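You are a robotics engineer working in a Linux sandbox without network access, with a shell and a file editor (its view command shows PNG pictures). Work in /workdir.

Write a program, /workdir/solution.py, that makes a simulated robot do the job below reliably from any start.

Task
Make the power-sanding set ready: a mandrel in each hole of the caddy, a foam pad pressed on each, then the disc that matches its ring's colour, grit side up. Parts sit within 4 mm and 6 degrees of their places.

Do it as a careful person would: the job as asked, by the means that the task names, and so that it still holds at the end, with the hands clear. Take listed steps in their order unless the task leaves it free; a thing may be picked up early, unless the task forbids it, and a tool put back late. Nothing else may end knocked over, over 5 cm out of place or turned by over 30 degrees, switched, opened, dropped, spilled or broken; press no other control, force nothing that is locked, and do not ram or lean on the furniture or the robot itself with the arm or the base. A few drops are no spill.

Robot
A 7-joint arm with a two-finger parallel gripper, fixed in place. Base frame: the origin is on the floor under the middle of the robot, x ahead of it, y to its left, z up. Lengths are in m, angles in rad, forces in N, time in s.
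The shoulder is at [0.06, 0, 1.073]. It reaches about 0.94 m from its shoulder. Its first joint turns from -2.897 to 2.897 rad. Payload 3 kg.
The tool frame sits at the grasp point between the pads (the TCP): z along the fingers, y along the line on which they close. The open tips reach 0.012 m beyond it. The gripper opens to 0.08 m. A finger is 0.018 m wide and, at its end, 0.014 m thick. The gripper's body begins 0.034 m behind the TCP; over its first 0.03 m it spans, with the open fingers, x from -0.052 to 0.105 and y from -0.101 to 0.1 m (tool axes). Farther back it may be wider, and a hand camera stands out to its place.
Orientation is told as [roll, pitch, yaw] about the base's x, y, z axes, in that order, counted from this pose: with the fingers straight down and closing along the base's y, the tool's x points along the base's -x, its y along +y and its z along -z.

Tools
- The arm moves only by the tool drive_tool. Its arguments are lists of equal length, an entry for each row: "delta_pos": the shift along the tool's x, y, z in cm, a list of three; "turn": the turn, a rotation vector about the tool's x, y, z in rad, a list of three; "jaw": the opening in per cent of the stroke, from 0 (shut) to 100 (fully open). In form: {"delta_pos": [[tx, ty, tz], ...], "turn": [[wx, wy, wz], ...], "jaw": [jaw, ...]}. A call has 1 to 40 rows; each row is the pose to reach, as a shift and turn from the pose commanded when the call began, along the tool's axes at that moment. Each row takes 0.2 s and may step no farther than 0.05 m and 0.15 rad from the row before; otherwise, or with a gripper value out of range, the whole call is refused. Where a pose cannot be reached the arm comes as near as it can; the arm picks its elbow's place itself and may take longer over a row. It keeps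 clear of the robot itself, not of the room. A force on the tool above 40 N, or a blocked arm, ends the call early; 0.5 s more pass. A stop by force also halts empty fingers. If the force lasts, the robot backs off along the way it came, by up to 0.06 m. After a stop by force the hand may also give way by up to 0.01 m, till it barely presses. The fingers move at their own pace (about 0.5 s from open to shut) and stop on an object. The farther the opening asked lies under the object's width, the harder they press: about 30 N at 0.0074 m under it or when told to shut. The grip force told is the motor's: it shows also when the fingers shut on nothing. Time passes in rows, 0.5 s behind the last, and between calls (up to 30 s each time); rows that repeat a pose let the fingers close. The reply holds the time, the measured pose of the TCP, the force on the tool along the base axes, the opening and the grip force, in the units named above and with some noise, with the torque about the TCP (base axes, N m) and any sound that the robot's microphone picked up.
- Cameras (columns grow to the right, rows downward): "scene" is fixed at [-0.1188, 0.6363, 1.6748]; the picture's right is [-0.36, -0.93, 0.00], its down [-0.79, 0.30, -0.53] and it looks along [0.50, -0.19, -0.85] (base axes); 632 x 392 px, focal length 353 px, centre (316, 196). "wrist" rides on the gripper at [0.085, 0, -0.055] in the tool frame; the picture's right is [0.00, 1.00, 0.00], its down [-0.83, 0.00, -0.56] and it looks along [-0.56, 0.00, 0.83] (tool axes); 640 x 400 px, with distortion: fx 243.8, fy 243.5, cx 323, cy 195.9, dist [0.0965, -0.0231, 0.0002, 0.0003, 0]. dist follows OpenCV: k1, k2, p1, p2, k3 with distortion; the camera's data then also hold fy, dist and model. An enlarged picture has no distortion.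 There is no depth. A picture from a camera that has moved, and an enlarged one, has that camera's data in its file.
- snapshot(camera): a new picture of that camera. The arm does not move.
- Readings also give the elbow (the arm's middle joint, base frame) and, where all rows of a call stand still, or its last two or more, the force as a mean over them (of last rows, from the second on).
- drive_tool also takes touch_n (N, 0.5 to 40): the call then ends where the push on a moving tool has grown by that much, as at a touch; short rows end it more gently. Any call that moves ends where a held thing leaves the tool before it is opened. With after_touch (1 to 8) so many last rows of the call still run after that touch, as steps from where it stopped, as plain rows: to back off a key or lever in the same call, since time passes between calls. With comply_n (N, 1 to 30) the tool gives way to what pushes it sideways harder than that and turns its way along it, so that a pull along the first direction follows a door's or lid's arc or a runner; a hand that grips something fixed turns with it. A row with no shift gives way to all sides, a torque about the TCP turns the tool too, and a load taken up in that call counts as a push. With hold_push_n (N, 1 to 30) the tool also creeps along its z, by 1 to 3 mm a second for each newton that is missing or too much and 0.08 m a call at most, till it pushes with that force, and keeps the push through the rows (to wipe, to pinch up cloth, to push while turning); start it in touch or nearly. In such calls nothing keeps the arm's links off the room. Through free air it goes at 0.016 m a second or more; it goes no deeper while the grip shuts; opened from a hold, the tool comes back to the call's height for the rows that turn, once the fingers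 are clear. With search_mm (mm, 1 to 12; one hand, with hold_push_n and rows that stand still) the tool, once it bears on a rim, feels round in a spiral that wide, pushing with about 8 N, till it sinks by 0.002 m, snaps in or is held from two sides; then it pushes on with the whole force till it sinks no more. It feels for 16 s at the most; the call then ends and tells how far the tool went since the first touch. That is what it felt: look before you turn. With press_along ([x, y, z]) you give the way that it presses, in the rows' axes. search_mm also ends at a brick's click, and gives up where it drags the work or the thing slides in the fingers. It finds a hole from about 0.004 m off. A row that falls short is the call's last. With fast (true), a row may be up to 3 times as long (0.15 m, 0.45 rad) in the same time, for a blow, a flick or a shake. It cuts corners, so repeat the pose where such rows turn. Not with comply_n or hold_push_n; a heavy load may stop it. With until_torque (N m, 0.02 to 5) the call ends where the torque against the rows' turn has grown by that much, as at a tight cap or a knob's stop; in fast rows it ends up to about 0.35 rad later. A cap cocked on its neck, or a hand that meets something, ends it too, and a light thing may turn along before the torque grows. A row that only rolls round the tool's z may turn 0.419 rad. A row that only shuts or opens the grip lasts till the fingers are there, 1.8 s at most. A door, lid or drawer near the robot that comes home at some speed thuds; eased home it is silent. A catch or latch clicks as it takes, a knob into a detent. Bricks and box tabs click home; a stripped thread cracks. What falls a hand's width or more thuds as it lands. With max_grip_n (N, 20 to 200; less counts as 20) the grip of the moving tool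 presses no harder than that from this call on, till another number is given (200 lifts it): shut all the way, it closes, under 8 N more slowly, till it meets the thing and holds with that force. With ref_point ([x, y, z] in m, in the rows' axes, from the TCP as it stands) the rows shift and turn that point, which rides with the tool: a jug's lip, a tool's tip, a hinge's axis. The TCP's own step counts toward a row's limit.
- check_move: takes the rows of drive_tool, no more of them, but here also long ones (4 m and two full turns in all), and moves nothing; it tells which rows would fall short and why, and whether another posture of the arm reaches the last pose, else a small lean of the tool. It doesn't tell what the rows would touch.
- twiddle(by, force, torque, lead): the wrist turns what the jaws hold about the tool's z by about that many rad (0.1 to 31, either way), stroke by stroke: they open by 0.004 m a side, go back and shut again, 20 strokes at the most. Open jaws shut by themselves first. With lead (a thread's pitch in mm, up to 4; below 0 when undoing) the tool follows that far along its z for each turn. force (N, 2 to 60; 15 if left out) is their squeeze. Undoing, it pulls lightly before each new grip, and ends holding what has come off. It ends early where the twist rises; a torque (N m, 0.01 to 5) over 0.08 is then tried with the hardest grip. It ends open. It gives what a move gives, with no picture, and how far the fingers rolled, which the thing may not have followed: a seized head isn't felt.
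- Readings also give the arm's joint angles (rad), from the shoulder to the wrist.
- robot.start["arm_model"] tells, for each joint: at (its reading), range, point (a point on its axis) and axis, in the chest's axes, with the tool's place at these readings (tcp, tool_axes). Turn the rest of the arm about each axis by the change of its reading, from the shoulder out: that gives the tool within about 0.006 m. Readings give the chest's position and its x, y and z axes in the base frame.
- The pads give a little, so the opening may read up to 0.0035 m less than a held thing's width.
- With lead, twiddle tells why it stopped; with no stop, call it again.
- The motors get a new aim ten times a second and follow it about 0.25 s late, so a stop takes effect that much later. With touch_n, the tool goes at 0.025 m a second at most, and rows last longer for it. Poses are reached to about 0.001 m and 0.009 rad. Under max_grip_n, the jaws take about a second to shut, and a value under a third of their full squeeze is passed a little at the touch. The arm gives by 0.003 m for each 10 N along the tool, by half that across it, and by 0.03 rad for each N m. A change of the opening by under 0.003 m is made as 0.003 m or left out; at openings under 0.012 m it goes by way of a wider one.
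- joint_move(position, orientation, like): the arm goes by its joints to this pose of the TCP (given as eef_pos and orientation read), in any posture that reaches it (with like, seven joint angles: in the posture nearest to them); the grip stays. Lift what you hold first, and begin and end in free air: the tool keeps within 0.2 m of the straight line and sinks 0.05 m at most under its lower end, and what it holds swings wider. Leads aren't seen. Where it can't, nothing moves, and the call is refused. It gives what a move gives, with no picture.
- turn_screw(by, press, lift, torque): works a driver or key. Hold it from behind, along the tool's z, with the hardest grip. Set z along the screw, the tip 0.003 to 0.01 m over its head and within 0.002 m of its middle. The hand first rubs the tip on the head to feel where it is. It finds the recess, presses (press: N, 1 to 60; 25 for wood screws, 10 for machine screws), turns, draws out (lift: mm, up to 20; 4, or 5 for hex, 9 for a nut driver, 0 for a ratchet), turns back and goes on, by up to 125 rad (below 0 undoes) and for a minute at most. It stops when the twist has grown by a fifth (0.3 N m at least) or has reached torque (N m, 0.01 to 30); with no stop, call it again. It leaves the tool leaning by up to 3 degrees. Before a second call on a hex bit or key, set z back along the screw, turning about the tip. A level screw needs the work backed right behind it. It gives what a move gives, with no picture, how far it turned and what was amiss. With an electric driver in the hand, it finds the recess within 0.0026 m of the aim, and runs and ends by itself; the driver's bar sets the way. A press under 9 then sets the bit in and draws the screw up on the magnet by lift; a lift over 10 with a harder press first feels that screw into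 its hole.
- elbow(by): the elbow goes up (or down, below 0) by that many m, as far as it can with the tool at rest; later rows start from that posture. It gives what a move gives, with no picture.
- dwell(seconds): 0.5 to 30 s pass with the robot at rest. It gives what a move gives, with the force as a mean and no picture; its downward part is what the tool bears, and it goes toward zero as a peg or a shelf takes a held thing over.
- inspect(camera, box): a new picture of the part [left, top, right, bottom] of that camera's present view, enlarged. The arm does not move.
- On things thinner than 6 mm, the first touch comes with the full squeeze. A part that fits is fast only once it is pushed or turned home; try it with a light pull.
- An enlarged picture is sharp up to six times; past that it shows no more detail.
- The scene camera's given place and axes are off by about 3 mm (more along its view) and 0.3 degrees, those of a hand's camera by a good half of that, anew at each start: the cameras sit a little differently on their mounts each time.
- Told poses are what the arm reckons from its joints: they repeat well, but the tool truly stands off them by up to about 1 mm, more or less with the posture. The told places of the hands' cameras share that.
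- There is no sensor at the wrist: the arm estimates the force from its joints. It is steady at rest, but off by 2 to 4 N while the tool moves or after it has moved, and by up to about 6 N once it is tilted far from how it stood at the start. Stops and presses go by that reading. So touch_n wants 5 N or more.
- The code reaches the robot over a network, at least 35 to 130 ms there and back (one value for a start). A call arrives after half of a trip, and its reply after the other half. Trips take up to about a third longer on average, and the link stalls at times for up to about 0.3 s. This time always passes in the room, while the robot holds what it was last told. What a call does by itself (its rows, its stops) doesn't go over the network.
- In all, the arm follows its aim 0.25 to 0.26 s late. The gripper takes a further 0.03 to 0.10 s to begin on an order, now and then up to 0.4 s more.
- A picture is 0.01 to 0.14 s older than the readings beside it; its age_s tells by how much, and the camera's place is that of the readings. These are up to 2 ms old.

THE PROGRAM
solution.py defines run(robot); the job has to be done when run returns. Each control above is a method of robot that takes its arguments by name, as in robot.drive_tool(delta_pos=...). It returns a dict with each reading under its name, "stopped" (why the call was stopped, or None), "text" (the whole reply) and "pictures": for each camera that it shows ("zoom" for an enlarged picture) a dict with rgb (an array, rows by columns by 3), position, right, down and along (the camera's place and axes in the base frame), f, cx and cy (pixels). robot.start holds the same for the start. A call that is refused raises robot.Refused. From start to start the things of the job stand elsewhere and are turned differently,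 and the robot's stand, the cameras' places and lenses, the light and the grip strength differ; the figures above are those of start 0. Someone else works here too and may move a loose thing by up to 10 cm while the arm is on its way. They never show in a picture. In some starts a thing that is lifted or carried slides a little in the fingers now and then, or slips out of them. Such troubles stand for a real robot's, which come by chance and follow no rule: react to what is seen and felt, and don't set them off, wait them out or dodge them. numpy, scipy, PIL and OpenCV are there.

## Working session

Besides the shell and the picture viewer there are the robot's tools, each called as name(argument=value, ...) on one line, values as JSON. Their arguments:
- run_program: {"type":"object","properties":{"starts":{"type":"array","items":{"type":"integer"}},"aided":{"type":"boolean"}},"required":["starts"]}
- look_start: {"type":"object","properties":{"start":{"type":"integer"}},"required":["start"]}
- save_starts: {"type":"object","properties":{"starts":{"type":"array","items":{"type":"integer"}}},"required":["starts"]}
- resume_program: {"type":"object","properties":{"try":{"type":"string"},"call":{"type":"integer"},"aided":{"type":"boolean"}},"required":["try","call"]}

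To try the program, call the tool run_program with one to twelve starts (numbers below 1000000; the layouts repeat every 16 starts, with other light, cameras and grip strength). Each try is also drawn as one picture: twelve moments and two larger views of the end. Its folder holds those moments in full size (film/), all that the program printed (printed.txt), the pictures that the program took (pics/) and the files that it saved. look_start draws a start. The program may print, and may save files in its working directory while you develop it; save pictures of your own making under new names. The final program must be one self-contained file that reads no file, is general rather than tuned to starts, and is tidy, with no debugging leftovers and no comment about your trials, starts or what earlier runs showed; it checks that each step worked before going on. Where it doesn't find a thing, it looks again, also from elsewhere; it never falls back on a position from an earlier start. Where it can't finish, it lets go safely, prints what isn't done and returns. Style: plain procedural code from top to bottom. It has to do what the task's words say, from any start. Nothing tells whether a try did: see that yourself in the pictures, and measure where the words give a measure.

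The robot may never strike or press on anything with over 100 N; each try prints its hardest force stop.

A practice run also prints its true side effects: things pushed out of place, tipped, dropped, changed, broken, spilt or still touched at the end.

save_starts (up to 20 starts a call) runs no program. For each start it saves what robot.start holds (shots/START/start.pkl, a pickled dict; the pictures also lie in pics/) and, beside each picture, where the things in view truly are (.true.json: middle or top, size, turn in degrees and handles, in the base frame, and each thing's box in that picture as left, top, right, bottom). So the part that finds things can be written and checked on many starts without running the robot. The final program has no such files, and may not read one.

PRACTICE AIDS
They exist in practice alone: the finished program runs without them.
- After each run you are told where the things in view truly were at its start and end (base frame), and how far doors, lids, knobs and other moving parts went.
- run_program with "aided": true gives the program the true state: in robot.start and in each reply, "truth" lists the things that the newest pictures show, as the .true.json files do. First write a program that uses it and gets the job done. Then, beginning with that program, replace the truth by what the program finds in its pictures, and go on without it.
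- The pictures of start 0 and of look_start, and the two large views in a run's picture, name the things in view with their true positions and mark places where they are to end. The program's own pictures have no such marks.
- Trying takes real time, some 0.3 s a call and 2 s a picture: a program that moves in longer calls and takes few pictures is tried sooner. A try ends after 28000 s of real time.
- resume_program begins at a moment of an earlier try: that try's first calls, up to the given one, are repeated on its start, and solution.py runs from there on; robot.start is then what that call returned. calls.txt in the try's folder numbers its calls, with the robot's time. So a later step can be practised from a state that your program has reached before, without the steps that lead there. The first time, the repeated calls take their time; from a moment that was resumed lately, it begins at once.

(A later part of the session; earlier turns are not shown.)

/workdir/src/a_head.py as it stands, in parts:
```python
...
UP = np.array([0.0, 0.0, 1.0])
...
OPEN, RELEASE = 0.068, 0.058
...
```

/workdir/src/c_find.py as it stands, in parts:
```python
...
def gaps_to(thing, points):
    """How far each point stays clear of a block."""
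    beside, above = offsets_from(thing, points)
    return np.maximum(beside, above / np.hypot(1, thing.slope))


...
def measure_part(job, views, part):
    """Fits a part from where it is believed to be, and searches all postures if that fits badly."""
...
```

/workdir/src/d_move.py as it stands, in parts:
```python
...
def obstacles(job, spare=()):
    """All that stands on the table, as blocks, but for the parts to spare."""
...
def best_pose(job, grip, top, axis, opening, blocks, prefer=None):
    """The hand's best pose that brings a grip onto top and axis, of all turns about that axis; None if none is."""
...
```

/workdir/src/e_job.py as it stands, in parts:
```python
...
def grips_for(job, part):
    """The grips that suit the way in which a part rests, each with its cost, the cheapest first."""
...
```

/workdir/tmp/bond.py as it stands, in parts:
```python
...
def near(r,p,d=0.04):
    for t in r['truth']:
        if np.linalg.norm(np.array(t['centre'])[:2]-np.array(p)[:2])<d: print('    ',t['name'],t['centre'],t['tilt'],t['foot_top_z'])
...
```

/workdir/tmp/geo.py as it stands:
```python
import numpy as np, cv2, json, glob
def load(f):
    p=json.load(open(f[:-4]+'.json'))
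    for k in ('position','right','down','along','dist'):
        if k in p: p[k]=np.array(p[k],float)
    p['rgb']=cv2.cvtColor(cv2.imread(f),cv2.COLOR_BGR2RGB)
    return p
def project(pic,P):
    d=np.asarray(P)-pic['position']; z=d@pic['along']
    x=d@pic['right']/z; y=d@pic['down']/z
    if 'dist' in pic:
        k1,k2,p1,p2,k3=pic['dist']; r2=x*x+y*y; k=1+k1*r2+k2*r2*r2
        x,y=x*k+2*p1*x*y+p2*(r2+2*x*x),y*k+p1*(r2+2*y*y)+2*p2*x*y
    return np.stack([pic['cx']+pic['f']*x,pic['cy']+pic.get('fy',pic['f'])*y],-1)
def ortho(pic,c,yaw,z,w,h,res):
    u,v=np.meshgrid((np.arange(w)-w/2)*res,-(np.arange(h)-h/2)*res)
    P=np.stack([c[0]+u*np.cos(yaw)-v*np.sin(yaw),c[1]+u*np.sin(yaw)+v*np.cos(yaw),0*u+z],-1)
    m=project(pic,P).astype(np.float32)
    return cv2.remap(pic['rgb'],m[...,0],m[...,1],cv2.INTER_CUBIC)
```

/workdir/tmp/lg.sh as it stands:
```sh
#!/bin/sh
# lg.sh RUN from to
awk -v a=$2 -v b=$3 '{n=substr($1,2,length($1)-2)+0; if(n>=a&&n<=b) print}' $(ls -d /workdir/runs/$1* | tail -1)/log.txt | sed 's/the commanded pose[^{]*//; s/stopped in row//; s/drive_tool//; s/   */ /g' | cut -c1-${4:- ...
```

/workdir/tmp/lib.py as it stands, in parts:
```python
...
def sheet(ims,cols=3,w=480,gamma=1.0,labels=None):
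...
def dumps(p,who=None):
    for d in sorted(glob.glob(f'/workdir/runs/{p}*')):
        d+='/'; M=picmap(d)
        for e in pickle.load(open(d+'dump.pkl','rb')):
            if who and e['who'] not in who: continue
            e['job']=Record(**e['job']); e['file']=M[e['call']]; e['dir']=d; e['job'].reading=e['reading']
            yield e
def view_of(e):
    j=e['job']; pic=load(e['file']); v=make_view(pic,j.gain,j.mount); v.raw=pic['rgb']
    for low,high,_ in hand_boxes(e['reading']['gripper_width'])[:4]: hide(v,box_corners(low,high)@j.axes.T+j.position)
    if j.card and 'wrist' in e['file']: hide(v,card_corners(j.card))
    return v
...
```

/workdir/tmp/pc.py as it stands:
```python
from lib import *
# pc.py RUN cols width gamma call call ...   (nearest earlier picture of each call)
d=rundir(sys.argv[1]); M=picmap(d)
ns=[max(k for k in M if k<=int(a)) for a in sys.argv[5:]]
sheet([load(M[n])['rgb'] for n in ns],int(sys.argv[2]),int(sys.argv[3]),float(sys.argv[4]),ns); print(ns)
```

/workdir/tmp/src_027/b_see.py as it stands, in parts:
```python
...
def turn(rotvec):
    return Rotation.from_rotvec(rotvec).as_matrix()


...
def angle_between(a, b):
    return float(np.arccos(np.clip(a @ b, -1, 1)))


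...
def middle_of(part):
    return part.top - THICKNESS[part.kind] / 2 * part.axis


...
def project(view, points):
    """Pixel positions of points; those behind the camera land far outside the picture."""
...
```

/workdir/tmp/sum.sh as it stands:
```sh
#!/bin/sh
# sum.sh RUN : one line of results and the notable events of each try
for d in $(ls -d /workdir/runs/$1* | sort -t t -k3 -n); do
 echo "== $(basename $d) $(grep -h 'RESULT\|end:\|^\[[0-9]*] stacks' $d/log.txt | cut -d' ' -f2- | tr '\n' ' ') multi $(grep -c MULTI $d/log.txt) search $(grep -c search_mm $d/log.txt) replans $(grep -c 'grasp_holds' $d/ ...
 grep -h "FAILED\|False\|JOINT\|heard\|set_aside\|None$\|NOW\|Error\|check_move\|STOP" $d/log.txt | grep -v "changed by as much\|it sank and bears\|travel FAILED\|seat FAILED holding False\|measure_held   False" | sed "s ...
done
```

run_program(starts=[1,2,3,5,6,9], aided=true)

```text
start 1: the program ran to its end; ended at 883 s after 795 calls; force stops 0; side effects: none; picture: runs/034_start1/film.png
truly, at the start (base frame, m): mandrel caddy middle [0.43, 0.32, 0.758], turned -45.0 degrees; sanding mandrel middle [0.285, 0.557, 0.772], turned -155.0 degrees; foam pad middle [0.549, 0.171, 0.755], turned 5.0 degrees; abrasive disc middle [0.72, 0.214, 0.76], turned -45.0 degrees; sanding mandrel middle [0.182, 0.418, 0.772], turned -165.0 degrees; foam pad middle [0.52, 0.019, 0.755], turned -169.0 degrees; abrasive disc middle [0.608, 0.218, 0.76], turned -45.0 degrees; sanding mandrel middle [0.103, 0.603, 0.763], turned -69.0 degrees; foam pad middle [0.624, -0.1, 0.746], turned -41.0 degrees; abrasive disc middle [0.778, 0.156, 0.76], turned -45.0 degrees; sanding mandrel middle [0.326, 0.484, 0.772], turned -59.0 degrees; foam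 pad middle [0.419, 0.13, 0.746], turned -59.0 degrees; abrasive disc middle [0.724, 0.102, 0.76], turned -45.0 degrees; sanding mandrel middle [0.184, 0.647, 0.763], turned -152.0 degrees; foam pad middle [0.612, 0.106, 0.755], turned -45.0 degrees; abrasive disc middle [0.666, 0.16, 0.76], turned -45.0 degrees
truly, at the end (base frame, m): mandrel caddy middle [0.43, 0.32, 0.758], turned -45.0 degrees; sanding mandrel middle [0.469, 0.358, 0.776], turned 158.0 degrees; foam pad middle [0.469, 0.359, 0.805], turned 26.0 degrees; abrasive disc middle [0.412, 0.415, 0.814], turned -50.0 degrees; sanding mandrel middle [0.412, 0.414, 0.776], turned 172.0 degrees; foam pad middle [0.402, 0.295, 0.805], turned -112.0 degrees; abrasive disc middle [0.47, 0.359, 0.814], turned -31.0 degrees; sanding mandrel middle [0.403, 0.293, 0.776], turned -129.0 degrees; foam pad middle [0.525, 0.301, 0.805], turned 11.0 degrees; abrasive disc middle [0.526, 0.301, 0.814], turned -22.0 degrees; sanding mandrel middle [0.525, 0.302, 0.776], turned -90.0 degrees; foam pad middle [0.46, 0.237, 0.805], turned -88.0 degrees; abrasive disc middle [0.347, 0.351, 0.814], turned -30.0 degrees; sanding mandrel middle [0.346, 0.349, 0.776], turned -172.0 degrees; foam pad middle [0.347, 0.351, 0.805], turned -19.0 degrees; abrasive disc middle [0.402, 0.295, 0.814], turned -22.0 degrees

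start 2: the program ran to its end; ended at 991 s after 817 calls; force stops 0; side effects: none; picture: runs/034_start2/film.png
truly, at the start (base frame, m): mandrel caddy middle [0.514, 0.403, 0.758], turned 45.0 degrees; foam pad middle [0.526, 0.169, 0.746], turned 57.0 degrees; abrasive disc middle [0.826, 0.249, 0.76], turned -45.0 degrees; sanding mandrel middle [0.225, 0.436, 0.763], turned 73.0 degrees; foam pad middle [0.676, 0.057, 0.755], turned 22.0 degrees; abrasive disc middle [0.714, 0.253, 0.76], turned -45.0 degrees; sanding mandrel middle [0.326, 0.746, 0.763], turned -84.0 degrees; foam pad middle [0.726, -0.047, 0.752], turned 26.0 degrees; abrasive disc middle [0.884, 0.191, 0.76], turned -45.0 degrees; sanding mandrel middle [0.331, 0.345, 0.763], turned -37.0 degrees; foam pad middle [0.597, 0.202, 0.754], turned -142.0 degrees; abrasive disc middle [0.83, 0.138, 0.76], turned -45.0 degrees; sanding mandrel middle [0.376, 0.656, 0.772], turned -45.0 degrees; foam pad middle [0.718, 0.142, 0.755], turned -45.0 degrees; abrasive disc middle [0.772, 0.195, 0.76], turned -45.0 degrees; sanding mandrel middle [0.44, 0.593, 0.772], turned -45.0 degrees
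truly, at the end (base frame, m): mandrel caddy middle [0.514, 0.403, 0.758], turned 45.0 degrees; sanding mandrel middle [0.485, 0.319, 0.776], turned -17.0 degrees; foam pad middle [0.542, 0.377, 0.805], turned 100.0 degrees; abrasive disc middle [0.419, 0.386, 0.813], turned -31.0 degrees; sanding mandrel middle [0.476, 0.441, 0.776], turned 51.0 degrees; foam pad middle [0.419, 0.385, 0.805], turned -7.0 degrees; abrasive disc middle [0.476, 0.442, 0.814], turned -23.0 degrees; sanding mandrel middle [0.42, 0.385, 0.776], turned -102.0 degrees; foam pad middle [0.598, 0.432, 0.805], turned 74.0 degrees; abrasive disc middle [0.532, 0.497, 0.814], turned -70.0 degrees; sanding mandrel middle [0.533, 0.498, 0.776], turned -28.0 degrees; foam pad middle [0.531, 0.498, 0.805], turned -116.0 degrees; abrasive disc middle [0.485, 0.319, 0.814], turned -25.0 degrees; sanding mandrel middle [0.542, 0.376, 0.776], turned -68.0 degrees; foam pad middle [0.477, 0.442, 0.805], turned -44.0 degrees; abrasive disc middle [0.54, 0.376, 0.813], turned -22.0 degrees

start 3: the program ran to its end; ended at 1174 s after 990 calls; force stops 0; side effects: none; picture: runs/034_start3/film.png
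truly, at the start (base frame, m): mandrel caddy middle [0.417, 0.497, 0.758], turned 46.0 degrees; sanding mandrel middle [0.06, 0.686, 0.763], turned 163.0 degrees; foam pad middle [0.501, 0.252, 0.755], turned -45.0 degrees; abrasive disc middle [0.72, 0.355, 0.76], turned -45.0 degrees; sanding mandrel middle [0.237, 0.538, 0.772], turned 13.0 degrees; foam pad middle [0.522, 0.16, 0.755], turned 17.0 degrees; abrasive disc middle [0.608, 0.359, 0.76], turned -45.0 degrees; foam pad middle [0.844, 0.257, 0.746], turned 39.0 degrees; abrasive disc middle [0.778, 0.297, 0.76], turned -45.0 degrees; sanding mandrel middle [0.206, 0.454, 0.763], turned -61.0 degrees; foam pad middle [0.602, 0.101, 0.755], turned -98.0 degrees; abrasive disc middle [0.724, 0.244, 0.76], turned -45.0 degrees; foam pad middle [0.612, 0.248, 0.755], turned -45.0 degrees; abrasive disc middle [0.666, 0.301, 0.76], turned -45.0 degrees; sanding mandrel middle [0.324, 0.644, 0.772], turned 171.0 degrees; foam pad middle [0.67, 0.19, 0.755], turned -45.0 degrees
truly, at the end (base frame, m): mandrel caddy middle [0.417, 0.498, 0.758], turned 46.0 degrees; sanding mandrel middle [0.39, 0.414, 0.776], turned 126.0 degrees; foam pad middle [0.499, 0.53, 0.805], turned -10.0 degrees; abrasive disc middle [0.325, 0.478, 0.814], turned -30.0 degrees; sanding mandrel middle [0.378, 0.535, 0.776], turned -24.0 degrees; foam pad middle [0.38, 0.535, 0.805], turned -26.0 degrees; abrasive disc middle [0.379, 0.535, 0.814], turned -45.0 degrees; sanding mandrel middle [0.323, 0.477, 0.776], turned -61.0 degrees; foam pad middle [0.432, 0.593, 0.805], turned 91.0 degrees; abrasive disc middle [0.432, 0.593, 0.813], turned -8.0 degrees; sanding mandrel middle [0.445, 0.471, 0.776], turned -61.0 degrees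; foam pad middle [0.389, 0.413, 0.805], turned -61.0 degrees; abrasive disc middle [0.389, 0.413, 0.814], turned -8.0 degrees; sanding mandrel middle [0.433, 0.593, 0.776], turned 55.0 degrees; foam pad middle [0.446, 0.473, 0.805], turned -73.0 degrees; abrasive disc middle [0.445, 0.473, 0.814], turned -29.0 degrees

start 5: the program ran to its end; ended at 1066 s after 870 calls; force stops 0; side effects: none; picture: runs/034_start5/film.png
truly, at the start (base frame, m): mandrel caddy middle [0.394, 0.28, 0.758], turned -149.0 degrees; sanding mandrel middle [0.091, 0.592, 0.763], turned 165.0 degrees; foam pad middle [0.498, 0.053, 0.755], turned 71.0 degrees; abrasive disc middle [0.739, 0.2, 0.76], turned -47.0 degrees; sanding mandrel middle [0.091, 0.474, 0.772], turned 119.0 degrees; foam pad middle [0.594, -0.019, 0.755], turned 36.0 degrees; abrasive disc middle [0.627, 0.208, 0.76], turned -47.0 degrees; sanding mandrel middle [0.169, 0.667, 0.763], turned -49.0 degrees; foam pad middle [0.651, -0.075, 0.751], turned -109.0 degrees; abrasive disc middle [0.794, 0.139, 0.76], turned -47.0 degrees; sanding mandrel middle [0.274, 0.478, 0.772], turned -49.0 degrees; foam pad middle [0.571, 0.156, 0.755], turned -47.0 degrees; abrasive disc middle [0.739, 0.088, 0.76], turned -47.0 degrees; sanding mandrel middle [0.239, 0.577, 0.772], turned -105.0 degrees; foam pad middle [0.627, 0.096, 0.755], turned -47.0 degrees; abrasive disc middle [0.683, 0.148, 0.76], turned -47.0 degrees
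truly, at the end (base frame, m): mandrel caddy middle [0.394, 0.28, 0.758], turned -149.0 degrees; sanding mandrel middle [0.307, 0.27, 0.776], turned 120.0 degrees; foam pad middle [0.493, 0.276, 0.805], turned 139.0 degrees; abrasive disc middle [0.491, 0.277, 0.813], turned -32.0 degrees; sanding mandrel middle [0.423, 0.233, 0.776], turned 59.0 degrees; foam pad middle [0.355, 0.193, 0.805], turned 66.0 degrees; abrasive disc middle [0.305, 0.271, 0.814], turned -95.0 degrees; sanding mandrel middle [0.355, 0.192, 0.776], turned -95.0 degrees; abrasive disc middle [0.495, 0.198, 0.742], turned -31.0 degrees; sanding mandrel middle [0.443, 0.354, 0.776], turned -75.0 degrees; foam pad middle [0.443, 0.354, 0.805], turned -49.0 degrees; abrasive disc middle [0.443, 0.354, 0.814], turned -10.0 degrees; sanding mandrel middle [0.375, 0.312, 0.776], turned -134.0 degrees; foam pad middle [0.307, 0.273, 0.805], turned -24.0 degrees; abrasive disc middle [0.374, 0.312, 0.814], turned -17.0 degrees; sanding mandrel middle [0.491, 0.276, 0.776], turned -79.0 degrees
Not done: the green ring lacks its disc.
Not done: the yellow ring lacks its disc.

start 6: the program ran to its end; ended at 1183 s after 1028 calls; force stops 1, the hardest at 40 N; side effects: none; picture: runs/034_start6/film.png
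truly, at the start (base frame, m): mandrel caddy middle [0.304, 0.454, 0.758], turned -127.0 degrees; sanding mandrel middle [0.058, 0.768, 0.763], turned 154.0 degrees; foam pad middle [0.411, 0.245, 0.755], turned -3.0 degrees; abrasive disc middle [0.649, 0.359, 0.76], turned -44.0 degrees; sanding mandrel middle [0.08, 0.539, 0.772], turned 144.0 degrees; foam pad middle [0.486, 0.181, 0.755], turned -16.0 degrees; abrasive disc middle [0.537, 0.361, 0.76], turned -44.0 degrees; sanding mandrel middle [0.122, 0.678, 0.772], turned -47.0 degrees; foam pad middle [0.541, 0.11, 0.755], turned -158.0 degrees; abrasive disc middle [0.708, 0.302, 0.76], turned -44.0 degrees; sanding mandrel middle [0.183, 0.612, 0.772], turned -47.0 degrees; foam pad middle [0.484, 0.306, 0.755], turned -44.0 degrees; abrasive disc middle [0.655, 0.248, 0.76], turned -44.0 degrees; sanding mandrel middle [0.16, 0.854, 0.763], turned 115.0 degrees; foam pad middle [0.544, 0.25, 0.755], turned -44.0 degrees; abrasive disc middle [0.596, 0.304, 0.76], turned -44.0 degrees
truly, at the end (base frame, m): mandrel caddy middle [0.304, 0.454, 0.758], turned -127.0 degrees; sanding mandrel middle [0.226, 0.413, 0.776], turned 126.0 degrees; foam pad middle [0.272, 0.478, 0.805], turned 28.0 degrees; abrasive disc middle [0.394, 0.487, 0.814], turned -19.0 degrees; sanding mandrel middle [0.347, 0.422, 0.776], turned 114.0 degrees; foam pad middle [0.346, 0.425, 0.805], turned 8.0 degrees; abrasive disc middle [0.346, 0.424, 0.814], turned -36.0 degrees; sanding mandrel middle [0.15, 0.584, 0.763], turned -100.0 degrees; foam pad middle [0.541, 0.11, 0.755], turned -158.0 degrees; abrasive disc middle [0.708, 0.302, 0.76], turned -44.0 degrees; sanding mandrel middle [0.273, 0.477, 0.776], turned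 -47.0 degrees; foam pad middle [0.319, 0.541, 0.805], turned -16.0 degrees; abrasive disc middle [0.32, 0.541, 0.814], turned 68.0 degrees; sanding mandrel middle [0.321, 0.541, 0.776], turned 48.0 degrees; foam pad middle [0.395, 0.487, 0.805], turned -29.0 degrees; abrasive disc middle [0.273, 0.478, 0.813], turned -36.0 degrees
Not done: the green ring lacks its mandrel, pad, disc.

start 9: the program ran to its end; ended at 1130 s after 928 calls; force stops 0; side effects: none; picture: runs/034_start9/film.png
truly, at the start (base frame, m): mandrel caddy middle [0.49, 0.395, 0.758], turned -44.0 degrees; sanding mandrel middle [0.181, 0.598, 0.772], turned -33.0 degrees; foam pad middle [0.562, 0.195, 0.755], turned 172.0 degrees; abrasive disc middle [0.79, 0.285, 0.76], turned -45.0 degrees; sanding mandrel middle [0.261, 0.42, 0.763], turned 9.0 degrees; foam pad middle [0.634, 0.138, 0.755], turned 20.0 degrees; abrasive disc middle [0.679, 0.289, 0.76], turned -45.0 degrees; foam pad middle [0.693, 0.014, 0.755], turned 177.0 degrees; abrasive disc middle [0.848, 0.227, 0.76], turned -45.0 degrees; sanding mandrel middle [0.385, 0.54, 0.772], turned 41.0 degrees; foam pad middle [0.625, 0.235, 0.755], turned -45.0 degrees; abrasive disc middle [0.795, 0.173, 0.76], turned -45.0 degrees; sanding mandrel middle [0.304, 0.762, 0.763], turned -88.0 degrees; foam pad middle [0.75, 0.072, 0.755], turned -37.0 degrees; abrasive disc middle [0.737, 0.231, 0.76], turned -45.0 degrees; sanding mandrel middle [0.508, 0.597, 0.763], turned -143.0 degrees
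truly, at the end (base frame, m): mandrel caddy middle [0.49, 0.395, 0.758], turned -44.0 degrees; sanding mandrel middle [0.406, 0.423, 0.776], turned -63.0 degrees; foam pad middle [0.586, 0.379, 0.805], turned -171.0 degrees; abrasive disc middle [0.469, 0.49, 0.814], turned -63.0 degrees; sanding mandrel middle [0.522, 0.312, 0.776], turned -20.0 degrees; foam pad middle [0.521, 0.313, 0.805], turned 49.0 degrees; abrasive disc middle [0.679, 0.289, 0.76], turned -45.0 degrees; sanding mandrel middle [0.464, 0.368, 0.776], turned 42.0 degrees; foam pad middle [0.463, 0.368, 0.805], turned -116.0 degrees; abrasive disc middle [0.586, 0.378, 0.814], turned -90.0 degrees; sanding mandrel middle [0.585, 0.379, 0.776], turned 19.0 degrees; foam pad middle [0.526, 0.434, 0.805], turned -52.0 degrees; abrasive disc middle [0.406, 0.424, 0.814], turned -38.0 degrees; sanding mandrel middle [0.47, 0.49, 0.776], turned -118.0 degrees; foam pad middle [0.406, 0.424, 0.805], turned -66.0 degrees; abrasive disc middle [0.478, 0.394, 0.802], turned -54.0 degrees
Not done: the white ring lacks its disc.
Not done: the purple ring lacks its disc.
Not done: the yellow ring lacks its disc.
```

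```bash
cd /workdir; for s in 1 2 3 5 6 9; do sh tmp/sum.sh 034_start$s 125 22; done | grep -v "remeasure False.*share [-0]*\.[0-3]"; grep -h BIAS runs/034*/log.txt | awk '{k=$4; n[k]++; for(i=5;i<=7;i++){s[k,i]+=$i; q[k,i]+=$i*$i}; for(i=9;i<=11;i++){s[k,i]+=$i; q[k,i]+=$i*$i}} END{for(k in n){printf "%s n=%d",k,n[k]; for(i=5;i<=11;i++) if(i!=8) printf "  %.2f±%.2f", s[k,i]/n[k], sqrt(q[k,i]/n[k]-(s[k,i]/n[k])^2); print ""}}'
```

```text
== 034_start1 stacks [3, 3, 3, 3, 3, 3] end: clock 883.3 cpu 73 RESULT 1?1 112 011 111 022 ?1? worst 2.2 mm 0 deg  multi 13 search 0 replans 1
[375] STOP INJECTED DROP of orange [0.4814, 0.2347, 0.8332] None
[455] STOP INJECTED DROP of orange [0.346, 0.3494, 0.8173] None
[642] STOP INJECTED DROP of red [0.4182, 0.4288, 0.8397] None
== 034_start2 stacks [3, 3, 3, 3, 3, 3] end: clock 990.5 cpu 83 RESULT 101 011 111 1?1 111 11? worst 1.5 mm 0 deg  multi 17 search 0 replans 0
[404] STOP INJECTED DROP of orange [0.5001, 0.3553, 0.8376] None
[514] STOP INJECTED DROP of blue [0.5637, 0.2604, 0.8183] None
[548] STOP INJECTED DROP of green [0.5982, 0.4094, 0.8386] None
== 034_start3 stacks [3, 3, 3, 3, 3, 3] end: clock 1173.5 cpu 133 RESULT 112 121 122 111 122 111 worst 2.5 mm 0 deg  multi 22 search 0 replans 0
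[58] STOP INJECTED DROP of black [0.4466, 0.5369, 0.8583] None
[283] STOP INJECTED DROP of orange [0.5605, 0.46, 0.8245] None
[392] STOP INJECTED DROP of orange [0.417, 0.5195, 0.8381] None
[424] STOP INJECTED DROP of orange [0.4291, 0.506, 0.8297] None
[535] STOP INJECTED DROP of orange [0.5085, 0.3174, 0.8015] None
[554] remeasure False orange 1 views share 0.51 at [507.1, 551.2, 778.4] tilt 19.0 
[558] remeasure False orange 1 views share 0.41 at [294.3, 511.1, 762.5] tilt 3.1 
[640] reach_for False share 0.87 q [1.3, 0.6, -0.4, 1.8, -0.1, 1.0, -0.9]
[684] reach_for False share 0.88 q [1.3, 0.6, -0.3, 1.8, -0.1, 1.0, -0.9]
== 034_start5 stacks [3, 3, 3, 2, 2, 3] end: clock 1065.8 cpu 130 RESULT ?32 1?? 22? 001 111 221 worst 2.8 mm 180 deg  multi 9 search 0 replans 0
[44] remeasure False black 1 views share 0.41 at [137.5, 344.7, 761.2] tilt 108.4 
[52] remeasure False black 2 views share 0.53 at [741.4, -256.5, 818.8] tilt 118.0 
[52] reach_for False share 0.53 q [0.7, 1.1, -0.9, 2.0, 0.9, -0.2, 0.2]
[78] STOP INJECTED DROP of black [0.4437, 0.3534, 0.8222] None
[82] lower_mandrel False off [-0.5, -0.5, 14.1]
[89] JOINT_MOVE [0.756, 0.147, -0.01, 1.695, 0.0, 1.522, 0.003]
[511] STOP INJECTED DROP of yellow [0.4887, 0.2539, 0.8345] None
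[565] JOINT_MOVE [0.834, 0.147, -0.003, 1.698, 0.005, 1.52, 0.0]
[702] STOP INJECTED DROP of green [0.4637, 0.2082, 0.837] None
[720] plan_grasp disc green at [494.6, 198.4, 742.7] tilt 1.1 -> None
[720] reach_for False share 0.87 q [0.7, 0.2, -0.2, 2.5, 0.1, 0.5, -2.1]
[724] plan_grasp disc green at [494.8, 198.5, 743.0] tilt 1.1 -> None
[724] reach_for False share 0.86 q [0.7, 0.2, -0.2, 2.5, 0.1, 0.5, -2.1]
[728] plan_grasp disc green at [494.9, 198.4, 743.0] tilt 1.2 -> None
[728] reach_for False share 0.87 q [0.7, 0.2, -0.2, 2.5, 0.1, 0.5, -2.1]
[732] plan_grasp disc green at [494.9, 198.6, 742.7] tilt 1.0 -> None
[732] reach_for False share 0.87 q [0.7, 0.2, -0.3, 2.5, 0.1, 0.5, -1.7]
== 034_start6 stacks [3, 3, 3, 0, 3, 3] end: clock 1183.0 cpu 151 RESULT ?22 143 ??? 132 121 0?? worst 3.7 mm 0 deg  multi 14 search 0 replans 0
[188] STOP INJECTED DROP of black [0.1441, 0.5836, 0.8555] None
[247] reach_for False share 0.96 q [1.2, 0.4, 0.2, 2.1, 0.2, 0.7, -0.9]
[323] reach_for False share 0.98 q [1.2, 0.4, 0.2, 2.1, 0.3, 0.7, -0.9]
[367] reach_for False share 0.97 q [1.2, 0.4, 0.2, 2.1, 0.2, 0.7, -0.9]
[411] reach_for False share 0.94 q [1.2, 0.4, 0.2, 2.1, 0.2, 0.7, -0.9]
[431] remeasure False black 1 views share 0.92 at [187.1, 426.7, 827.0] tilt 46.6 
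[435] remeasure False black 1 views share 0.91 at [318.3, 541.5, 788.3] tilt 39.7 ERR [6.7, 12.3, -5.8] truetilt 0
[464] remeasure False black 1 views share 0.93 at [302.3, 455.2, 825.6] tilt 33.5 
[537] STOP INJECTED DROP of orange [0.3943, 0.4861, 0.8181] None
[577] STOP row 1: the force on the tool passed its limit at 40 N (the readings are from after the stop); the c {} [0.2723, 0.
[811] STOP row 5: the held thing left the tool; {} [0.5458, 0.4261, 0.8014] 0.0459
[887] STOP INJECTED DROP of blue [0.3173, 0.5626, 0.8393] None
== 034_start9 stacks [2, 2, 3, 3, 2, 3] end: clock 1129.8 cpu 151 RESULT 1?1 ?2? 111 011 11? 11? worst 1.5 mm 0 deg  multi 19 search 0 replans 3
[92] follow_caddy False share 0.00 moved 81.0
[99] follow_caddy False share 0.00 moved 81.0
[106] follow_caddy False share 0.00 moved 81.0
[113] follow_caddy False share 0.00 moved 81.0
[116] seat FAILED holding True at [530.3, 400.3, 996.1]
[122] set_aside at [170.6, 737.4, 836.7]
[565] STOP row 4: the held thing left the tool; {} [0.8496, 0.2268, 0.7909] 0.0449
[582] plan_grasp disc yellow at [678.7, 289.3, 761.9] tilt 0.7 -> None
[582] reach_for False share 1.00 q [0.5, 0.5, 0.1, 1.9, -1.1, 0.7, -1.1]
[586] plan_grasp disc white at [732.6, 342.8, 762.6] tilt 0.4 -> None
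[586] reach_for False share 1.00 q [0.4, 0.8, 0.3, 1.4, -0.6, 1.0, -1.4]
[605] STOP INJECTED DROP of purple [0.4476, 0.4074, 0.8513] None
[628] remeasure False purple 3 views share 0.53 at [479.3, 396.1, 801.3] tilt 75.1 ERR [-0.1, 0.1, -1.3] truetilt 75
[628] reach_for False share 0.53 q [0.1, 0.7, 0.7, 1.9, -0.6, 1.1, -2.9]
[632] plan_grasp disc white at [732.3, 343.0, 762.6] tilt 0.4 -> None
[632] reach_for False share 0.92 q [0.2, 1.1, 0.5, 1.1, -0.5, 1.1, -2.5]
[764] plan_grasp disc yellow at [678.7, 288.9, 762.3] tilt 0.5 -> None
[764] reach_for False share 1.00 q [0.4, 0.8, 0.2, 1.4, -0.4, 1.2, -0.8]
[768] plan_grasp disc white at [732.1, 342.6, 762.5] tilt 0.2 -> None
[768] reach_for False share 0.92 q [0.3, 0.9, 0.3, 1.2, -0.2, 1.1, -1.0]
[772] plan_grasp disc yellow at [678.8, 288.7, 762.3] tilt 0.5 -> None
[772] reach_for False share 1.00 q [0.4, 0.8, 0.2, 1.4, -0.4, 1.2, -0.8]
pad n=35  -0.41±0.59  -0.09±0.47  0.59±0.33  0.10±0.45  -0.14±0.43  -0.40±0.16
mandrel n=35  -0.13±0.23  -0.04±0.34  -0.55±0.26  0.09±0.36  -0.17±0.37  0.15±0.25
disc n=30  -0.53±0.39  0.05±0.46  -0.43±0.26  0.01±0.82  -0.18±0.79  0.19±0.28
```

```bash
cd /workdir && sh tmp/lg.sh 034_start5 511 530 150 | grep -v "follow\|stay" | head -8; cd tmp && python3 pc.py 034_start5 3 520 0.8 519 522 525 719 720 724
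```

```text
[511] STOP INJECTED DROP of yellow [0.4887, 0.2539, 0.8345] None
[511] travel FAILED to [433.1, 272.4, 841.8] at [488.7, 253.9, 834.5] q [0.9, 0.3, -0.4, 2.4, 0.3, 0.4, -0.9]
[513] measure_held False MULTI share 0.32 top [-0.1, -0.0, 2.3] axis [-1.2, -1.2] w 46.5 f 0 
[513] seat FAILED holding False at [488.8, 253.9, 834.5]
[524] look_round loose [0, 0, 7]
[528] remeasure True white 1 views share 0.89 at [535.2, 207.2, 748.5] tilt 11.2 ERR [0.5, -0.1, -2.0] truetilt 169
[528] plan_grasp disc white at [535.2, 207.2, 748.5] tilt 11.2 -> lean 26 yaw 104 gap 6.0 stretch 0.455 cost 1.77
[518, 521, 524, 719, 720, 724]
```

View /workdir/tmp/a.png

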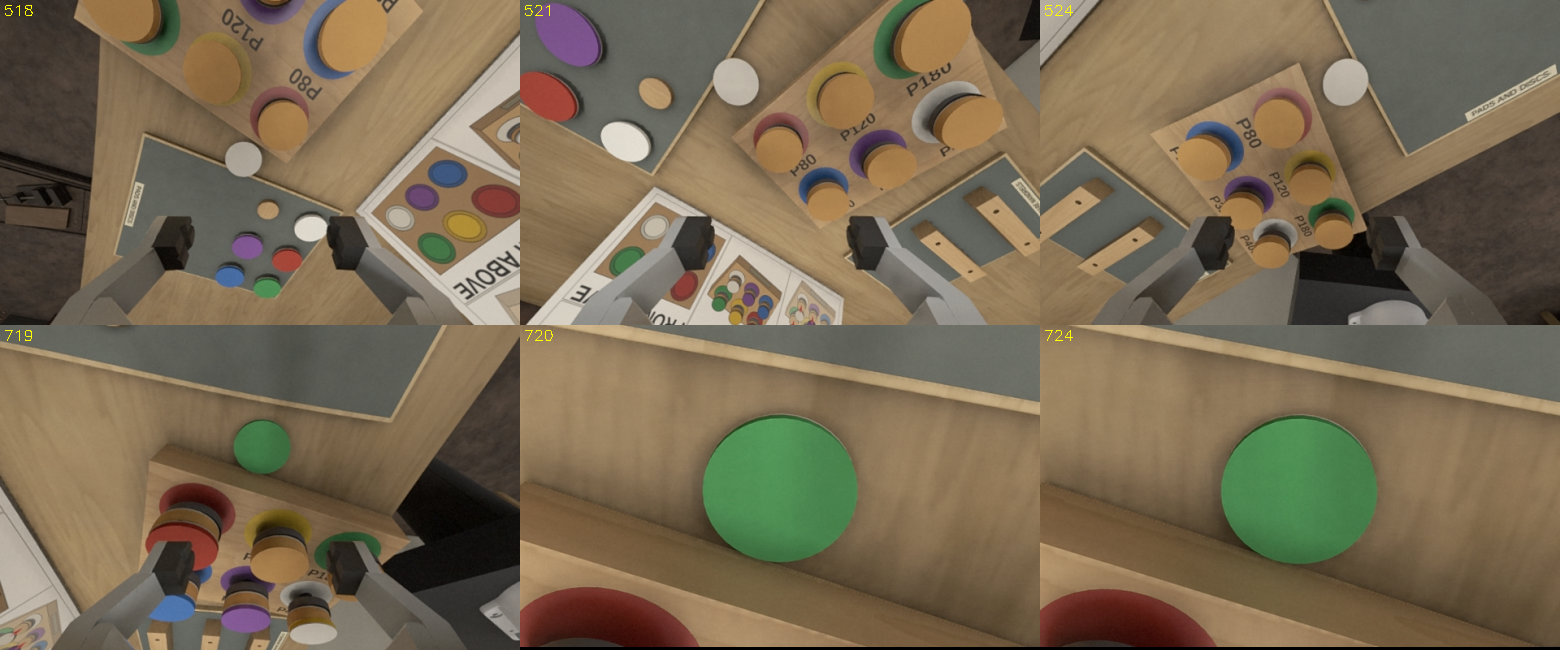

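```bash
cd /workdir/tmp && cat > t13.py <<'EOF'
from lib import *
# t13.py RUN_startN call colour : why plan_grasp fails
E=[e for e in dumps(sys.argv[1]) if e['call']<=int(sys.argv[2])]; e=E[-1]; job=e['job']
v=view_of(e)
print('loose',[(p.colour,np.int32(middle_of(p)*1e3).tolist(),int(np.degrees(angle_between(p.axis,UP))),round(p.share,2)) for p in job.loose],'oor',len(job.out_of_reach))
part=min([p for p in job.loose if p.colour==sys.argv[3]],key=lambda p:np.linalg.norm(np.cross(p.top-v.eye,v.axes[2])))
vars(part).update(vars(measure_part(job,[v],part))); print(part.top,part.share)
B=obstacles(job,[part]); _cl=clearances; G=[]
def clearances(blocks,points,positions,axes):
    r=_cl(blocks,points,positions,axes); near=[t for t in blocks if gaps_to(t,positions).min()<.3]
    k=r.min(0).argmax(); j=r[:,k].argmin(); G.append('%.1f by %s r%.0f (n=%d)'%(1e3*r[j,k],np.int32(near[j].centre*1e3) if j<len(near) else None,near[j].radius*1e3 if j<len(near) else 0,len(positions))); return r
for grip in grips_for(job,part)[:int(sys.argv[4])]:
    G.clear(); p=[best_pose(job,grip,part.top,part.axis,o,B) for o in (OPEN,RELEASE)]
    print('lean %.0f'%np.degrees(np.arctan2(-grip.axis[0],-grip.axis[2])),grip.top*1e3,G)
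EOF
python3 t13.py 034_start5 720 green 9; python3 t13.py 034_start9 582 yellow 4;  cd ..; sh tmp/lg.sh 034_start9 84 100 170;  sh tmp/lg.sh 034_start9 556 584 170
```

```text
loose [('white', [684, 259, 757], 0, np.float64(0.96)), ('purple', [711, 129, 734], 7, np.float64(0.86)), ('green', [494, 198, 740], 2, np.float64(0.94))] oor 0
[0.49 0.2  0.74] 0.8668131752787346
lean 0 [0. 0. 8.] []
lean -10 [-4.14  0.    8.8 ] []
lean 10 [4.14 0.   8.8 ] []
lean -18 [-4.42  0.    9.28] []
lean 18 [4.42 0.   9.28] []
lean -26 [-4.78  0.    9.61] []
lean 26 [4.78 0.   9.61] []
lean -33 [-5.13  0.    9.74] []
lean 33 [5.13 0.   9.74] []
loose [('blue', [794, 172, 760], 3, np.float64(0.94)), ('purple', [737, 230, 758], 3, np.float64(0.92)), ('white', [732, 343, 759], 3, np.float64(0.93)), ('red', [789, 285, 760], 2, np.float64(0.93)), ('yellow', [678, 289, 759], 0, np.float64(1.0)), ('white', [751, 367, 740], 4, np.float64(0.91)), ('black', [549, 68, 757], 123, np.float64(0.62)), ('orange', [661, 315, 808], 143, np.float64(0.73)), ('green', [847, 227, 759], 0, np.float64(1.0)), ('orange', [672, 281, 833], 36, np.float64(0.71)), ('orange', [639, 342, 783], 37, np.float64(0.61))] oor 0
[0.68 0.29 0.76] 1.0
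lean 0 [0. 0. 4.] []
lean -10 [0.43 0.   4.04] []
lean 10 [-0.43  0.    4.04] []
lean -18 [0.77 0.   4.12] []
[88] measure_held True MULTI share 0.84 top [-1.7, 0.1, -0.5] axis [-30.5, 1.3] w 35.8 f 16 ERR [0.0, 0.0, -0.9] truetilt 66
[92] follow_caddy False share 0.00 moved 81.0
[95] follow_caddy True share 1.00 moved 0.2
[96] measure_held True share 0.92 top [-1.6, 0.2, 0.1] axis [-30.6, 1.3] w 35.8 f 16 ERR [-0.2, -0.4, -1.3] truetilt 33
[99] follow_caddy False share 0.00 moved 81.0
[557] remeasure True green 2 views share 0.85 at [848.3, 226.9, 762.5] tilt 0.3 ERR [0.3, -0.1, -0.0] truetilt 0
[559] remeasure True green 3 views share 0.82 at [847.7, 226.9, 761.6] tilt 1.1 ERR [-0.3, -0.0, -0.9] truetilt 0
[562] reach_for True share 0.92 q [0.1, 1.2, 0.4, 1.0, -0.7, 0.7, -2.5]
[565] STOP 4: the held thing left the tool; {} [0.8496, 0.2268, 0.7909] 0.0449
[567] measure_held False MULTI share 0.51 top [-2.1, -0.3, 13.4] axis [30.8, 0.3] w 44.9 f 0 ERR [3.3, 0.4, 15.0] truetilt 0
[567] seat FAILED holding False at [849.6, 226.8, 790.8]
[578] look_round loose [1, 3, 7]
[582] remeasure True yellow 1 views share 1.00 at [678.7, 289.3, 761.9] tilt 0.7 ERR [-0.3, 0.3, -0.6] truetilt 0
[582] plan_grasp disc yellow at [678.7, 289.3, 761.9] tilt 0.7 -> None
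[582] reach_for False share 1.00 q [0.5, 0.5, 0.1, 1.9, -1.1, 0.7, -1.1]
```

```bash
cd /workdir; sh tmp/lg.sh 034_start6 200 250 150 | head -32; sh tmp/lg.sh 034_start6 566 582 170
```

```text
[202] look_round loose [2, 6, 6]
[206] remeasure True black 1 views share 0.89 at [161.2, 567.8, 774.4] tilt 59.3 ERR [-0.8, 0.0, -0.6] truetilt 59
[206] plan_grasp mandrel black at [161.2, 567.8, 774.4] tilt 59.3 -> lean -52 yaw 39 gap 3.3 stretch 0.510 cost 3.75
[210] remeasure True black 2 views share 0.85 at [161.5, 568.0, 774.7] tilt 59.4 ERR [-0.6, 0.2, -0.3] truetilt 59
[212] remeasure True black 3 views share 0.90 at [161.5, 568.2, 774.3] tilt 58.9 ERR [-0.4, 0.4, -0.9] truetilt 59
[213] STOP 1: the force on the tool changed by as much as was asked; {} [0.1619, 0.5713, 0.7951] 0.068
[215] plan_grasp mandrel black at [161.5, 568.2, 774.3] tilt 58.9 -> lean -52 yaw 39 gap 3.1 stretch 0.511 cost 3.57
[218] remeasure True black 4 views share 0.91 at [161.6, 568.1, 774.3] tilt 59.3 ERR [-0.4, 0.4, -0.7] truetilt 59
[220] remeasure True black 5 views share 0.89 at [161.9, 568.0, 774.9] tilt 59.6 ERR [-0.3, 0.2, 0.0] truetilt 59
[221] STOP 1: the force on the tool changed by as much as was asked; {} [0.1622, 0.5711, 0.795] 0.068
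[223] plan_grasp mandrel black at [161.9, 568.0, 774.9] tilt 59.6 -> lean -52 yaw 39 gap 4.1 stretch 0.511 cost 3.52
[226] remeasure True black 6 views share 0.84 at [161.4, 568.4, 774.5] tilt 59.3 ERR [-0.8, 0.6, -0.5] truetilt 59
[228] remeasure True black 7 views share 0.77 at [161.2, 568.6, 774.1] tilt 59.1 ERR [-1.0, 0.7, -1.0] truetilt 59
[229] STOP 1: the force on the tool changed by as much as was asked; {} [0.1614, 0.5712, 0.7955] 0.0678
[231] plan_grasp mandrel black at [161.2, 568.6, 774.1] tilt 59.1 -> lean -52 yaw 39 gap 3.4 stretch 0.514 cost 3.61
[234] remeasure True black 8 views share 0.92 at [161.8, 568.1, 774.6] tilt 59.4 ERR [-0.3, 0.3, -0.3] truetilt 59
[236] remeasure True black 9 views share 0.92 at [161.8, 568.0, 774.8] tilt 59.5 ERR [-0.3, 0.2, -0.2] truetilt 59
[237] STOP 1: the force on the tool changed by as much as was asked; {} [0.1614, 0.571, 0.7954] 0.068
[239] plan_grasp mandrel black at [161.8, 568.0, 774.8] tilt 59.5 -> lean -52 yaw 39 gap 3.7 stretch 0.510 cost 3.51
[242] remeasure True black 10 views share 0.90 at [161.7, 568.1, 774.7] tilt 59.5 ERR [-0.5, 0.2, -0.2] truetilt 59
[244] remeasure True black 11 views share 0.82 at [161.7, 568.3, 774.4] tilt 59.5 ERR [-0.7, 0.2, -0.5] truetilt 59
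[245] STOP 1: the force on the tool changed by as much as was asked; {} [0.162, 0.5713, 0.7954] 0.0678
[247] reach_for False share 0.96 q [1.2, 0.4, 0.2, 2.1, 0.2, 0.7, -0.9]
[567] measure_held True share 0.91 top [0.5, -0.0, 1.0] axis [1.2, 0.1] w 36.6 f 10 ERR [0.5, 0.5, -0.2] truetilt 0
[570] follow_caddy True share 0.99 moved 0.8
[571] measure_seat hole 1 [0.1, 0.4, 0.1]
[572] measure_held True share 0.91 top [0.6, 0.1, 0.9] axis [1.2, 0.1] w 36.6 f 10 ERR [0.4, 0.3, 0.0] truetilt 1
[574] measure_held True share 0.94 top [0.9, 0.0, 0.8] axis [1.1, 0.2] w 36.6 f 9 ERR [0.9, 0.7, -0.0] truetilt 1
[576] lower_flat off [0.2, 0.6, -0.2]
[577] STOP 1: the force on the tool passed its limit at 40 N (the readings are from after the stop); the c {} [0.2723, 0.4777, 0.8114] 0.0423
[579] is_seated BIAS pad -0.88 -0.49 -0.27 aim 0.71 -0.52 -0.31 lean 1
[579] is_seated True hole 1 share 0.92 off [-0.5, 0.9, -0.6] tilt 1.3 ERR [0.0, 0.7, -0.8] truetilt 0
```

```bash
cd /workdir/tmp && sed -i 's/^for grip in grips_for/import lib; lib.clearances=clearances\nfor grip in grips_for/' t13.py && python3 t13.py 034_start5 720 green 9 | tail -9; python3 pc.py 034_start9 3 520 0.7 92 624 626 628 632 700; cp a.png b.png;  python3 pc.py 034_start6 3 520 0.6 205 212 214; python3 -c "
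import cv2,numpy as np
cv2.imwrite('a.png',np.vstack([cv2.imread('b.png'),cv2.imread('a.png')]))"
```

```text
lean 0 [0. 0. 8.] ['-12.4 by [422 233 809] r25 (n=39)', '-12.4 by [422 233 809] r25 (n=39)']
lean -10 [-4.14  0.    8.8 ] ['-16.2 by [422 233 809] r25 (n=39)', '-16.2 by [422 233 809] r25 (n=39)']
lean 10 [4.14 0.   8.8 ] ['-8.9 by [422 233 809] r25 (n=39)', '-8.9 by [422 233 809] r25 (n=39)']
lean -18 [-4.42  0.    9.28] ['-8.0 by [398 273 774] r0 (n=39)', '-8.0 by [491 276 813] r26 (n=39)']
lean 18 [4.42 0.   9.28] ['-4.3 by [398 273 774] r0 (n=39)', '-4.1 by [398 273 774] r0 (n=39)']
lean -26 [-4.78  0.    9.61] ['-4.2 by [398 273 774] r0 (n=38)', '-4.0 by [398 273 774] r0 (n=38)']
lean 26 [4.78 0.   9.61] ['-12.5 by [651 118 747] r0 (n=39)', '-12.5 by [651 118 747] r0 (n=39)']
lean -33 [-5.13  0.    9.74] ['-3.8 by [398 273 774] r0 (n=38)', '-3.7 by [398 273 774] r0 (n=38)']
lean 33 [5.13 0.   9.74] ['-25.4 by [651 118 747] r0 (n=39)', '-25.4 by [651 118 747] r0 (n=39)']
[92, 623, 626, 628, 632, 700]
[205, 212, 214]
```

View /workdir/tmp/a.png

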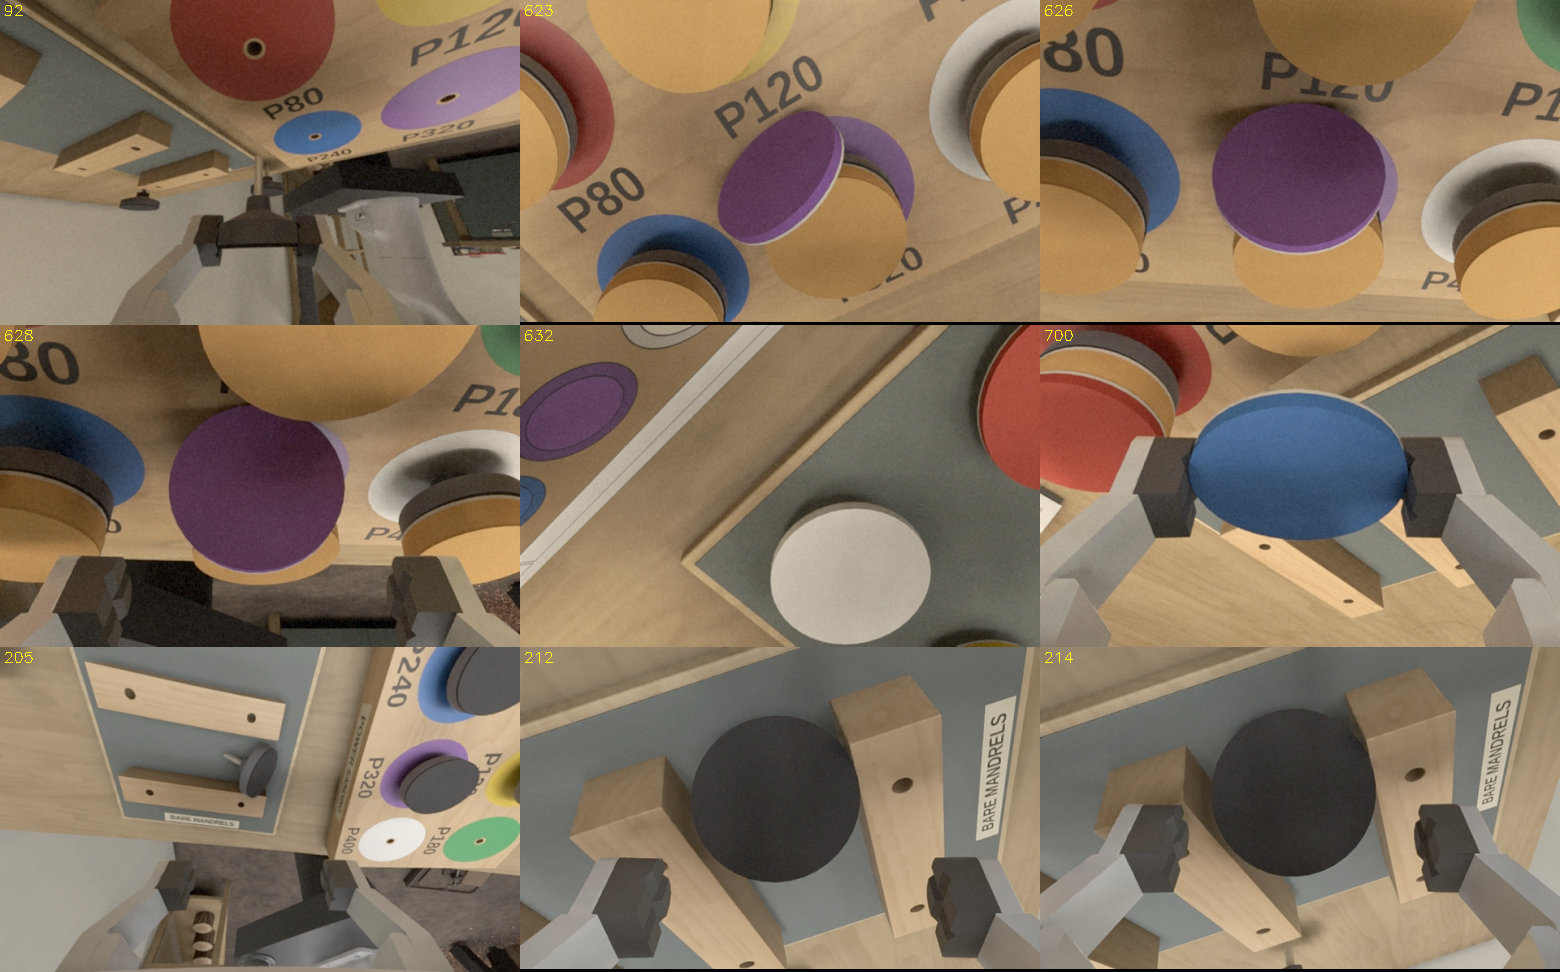

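```bash
cd /workdir/tmp && cat > t14.py <<'EOF'
from lib import *
def draw_blocks(v,B,im):
    for b in B:
        c=np.array([[x,y,0] for x,y in ((-1,-1),(1,-1),(1,1),(-1,1))])*[*b.half,0]@turn(b.yaw*UP).T+b.centre
        P=np.vstack([np.linspace(c[i],c[(i+1)%4],10) for i in range(4)])
        cv2.polylines(im,[np.int32(np.clip(project(v,P),-2000,2000))],True,(0,255,0) if b.centre[2]>.76 else (255,255,0),1)
if __name__=='__main__':
    ims=[];L=[]
    for d in sys.argv[1:]:
      for dd in sorted(glob.glob('/workdir/runs/'+d+'*')):
        E=[e for e in dumps(os.path.basename(dd)) if e['dir']==dd+'/']; job=E[-1]['job']
        R=[b for b in job.trays if b.centre[2]>.76]; c=np.mean([b.centre for b in R or job.trays],0)
        e=min([e for e in E if 'wrist' in e['file'] and e['call']>30],key=lambda e:np.linalg.norm(e['job'].position+e['job'].axes@[.085,0,-.055]-c-[0,0,.25]))
        v=view_of(e); im=v.raw.copy(); draw_blocks(v,job.trays,im); ims.append(im); L.append(dd[-7:])
        print(dd[-11:],[np.int32(b.half*2e3).tolist() for b in job.trays])
    sheet(ims,3,520,.8,L)
EOF
python3 t14.py 034
```

```text
/034_start1 [[315, 247], [277, 188], [29, 146], [29, 144], [29, 144]]
/034_start2 [[317, 247], [275, 188], [31, 148], [31, 142]]
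/034_start3 [[315, 247], [275, 186], [27, 46], [29, 142], [29, 144], [29, 142]]
/034_start5 [[317, 249], [278, 188], [30, 142], [31, 89], [30, 88]]
/034_start6 [[317, 247], [278, 189], [32, 146], [32, 144]]
/034_start9 [[315, 245], [277, 188], [29, 140], [29, 142], [31, 144]]
```

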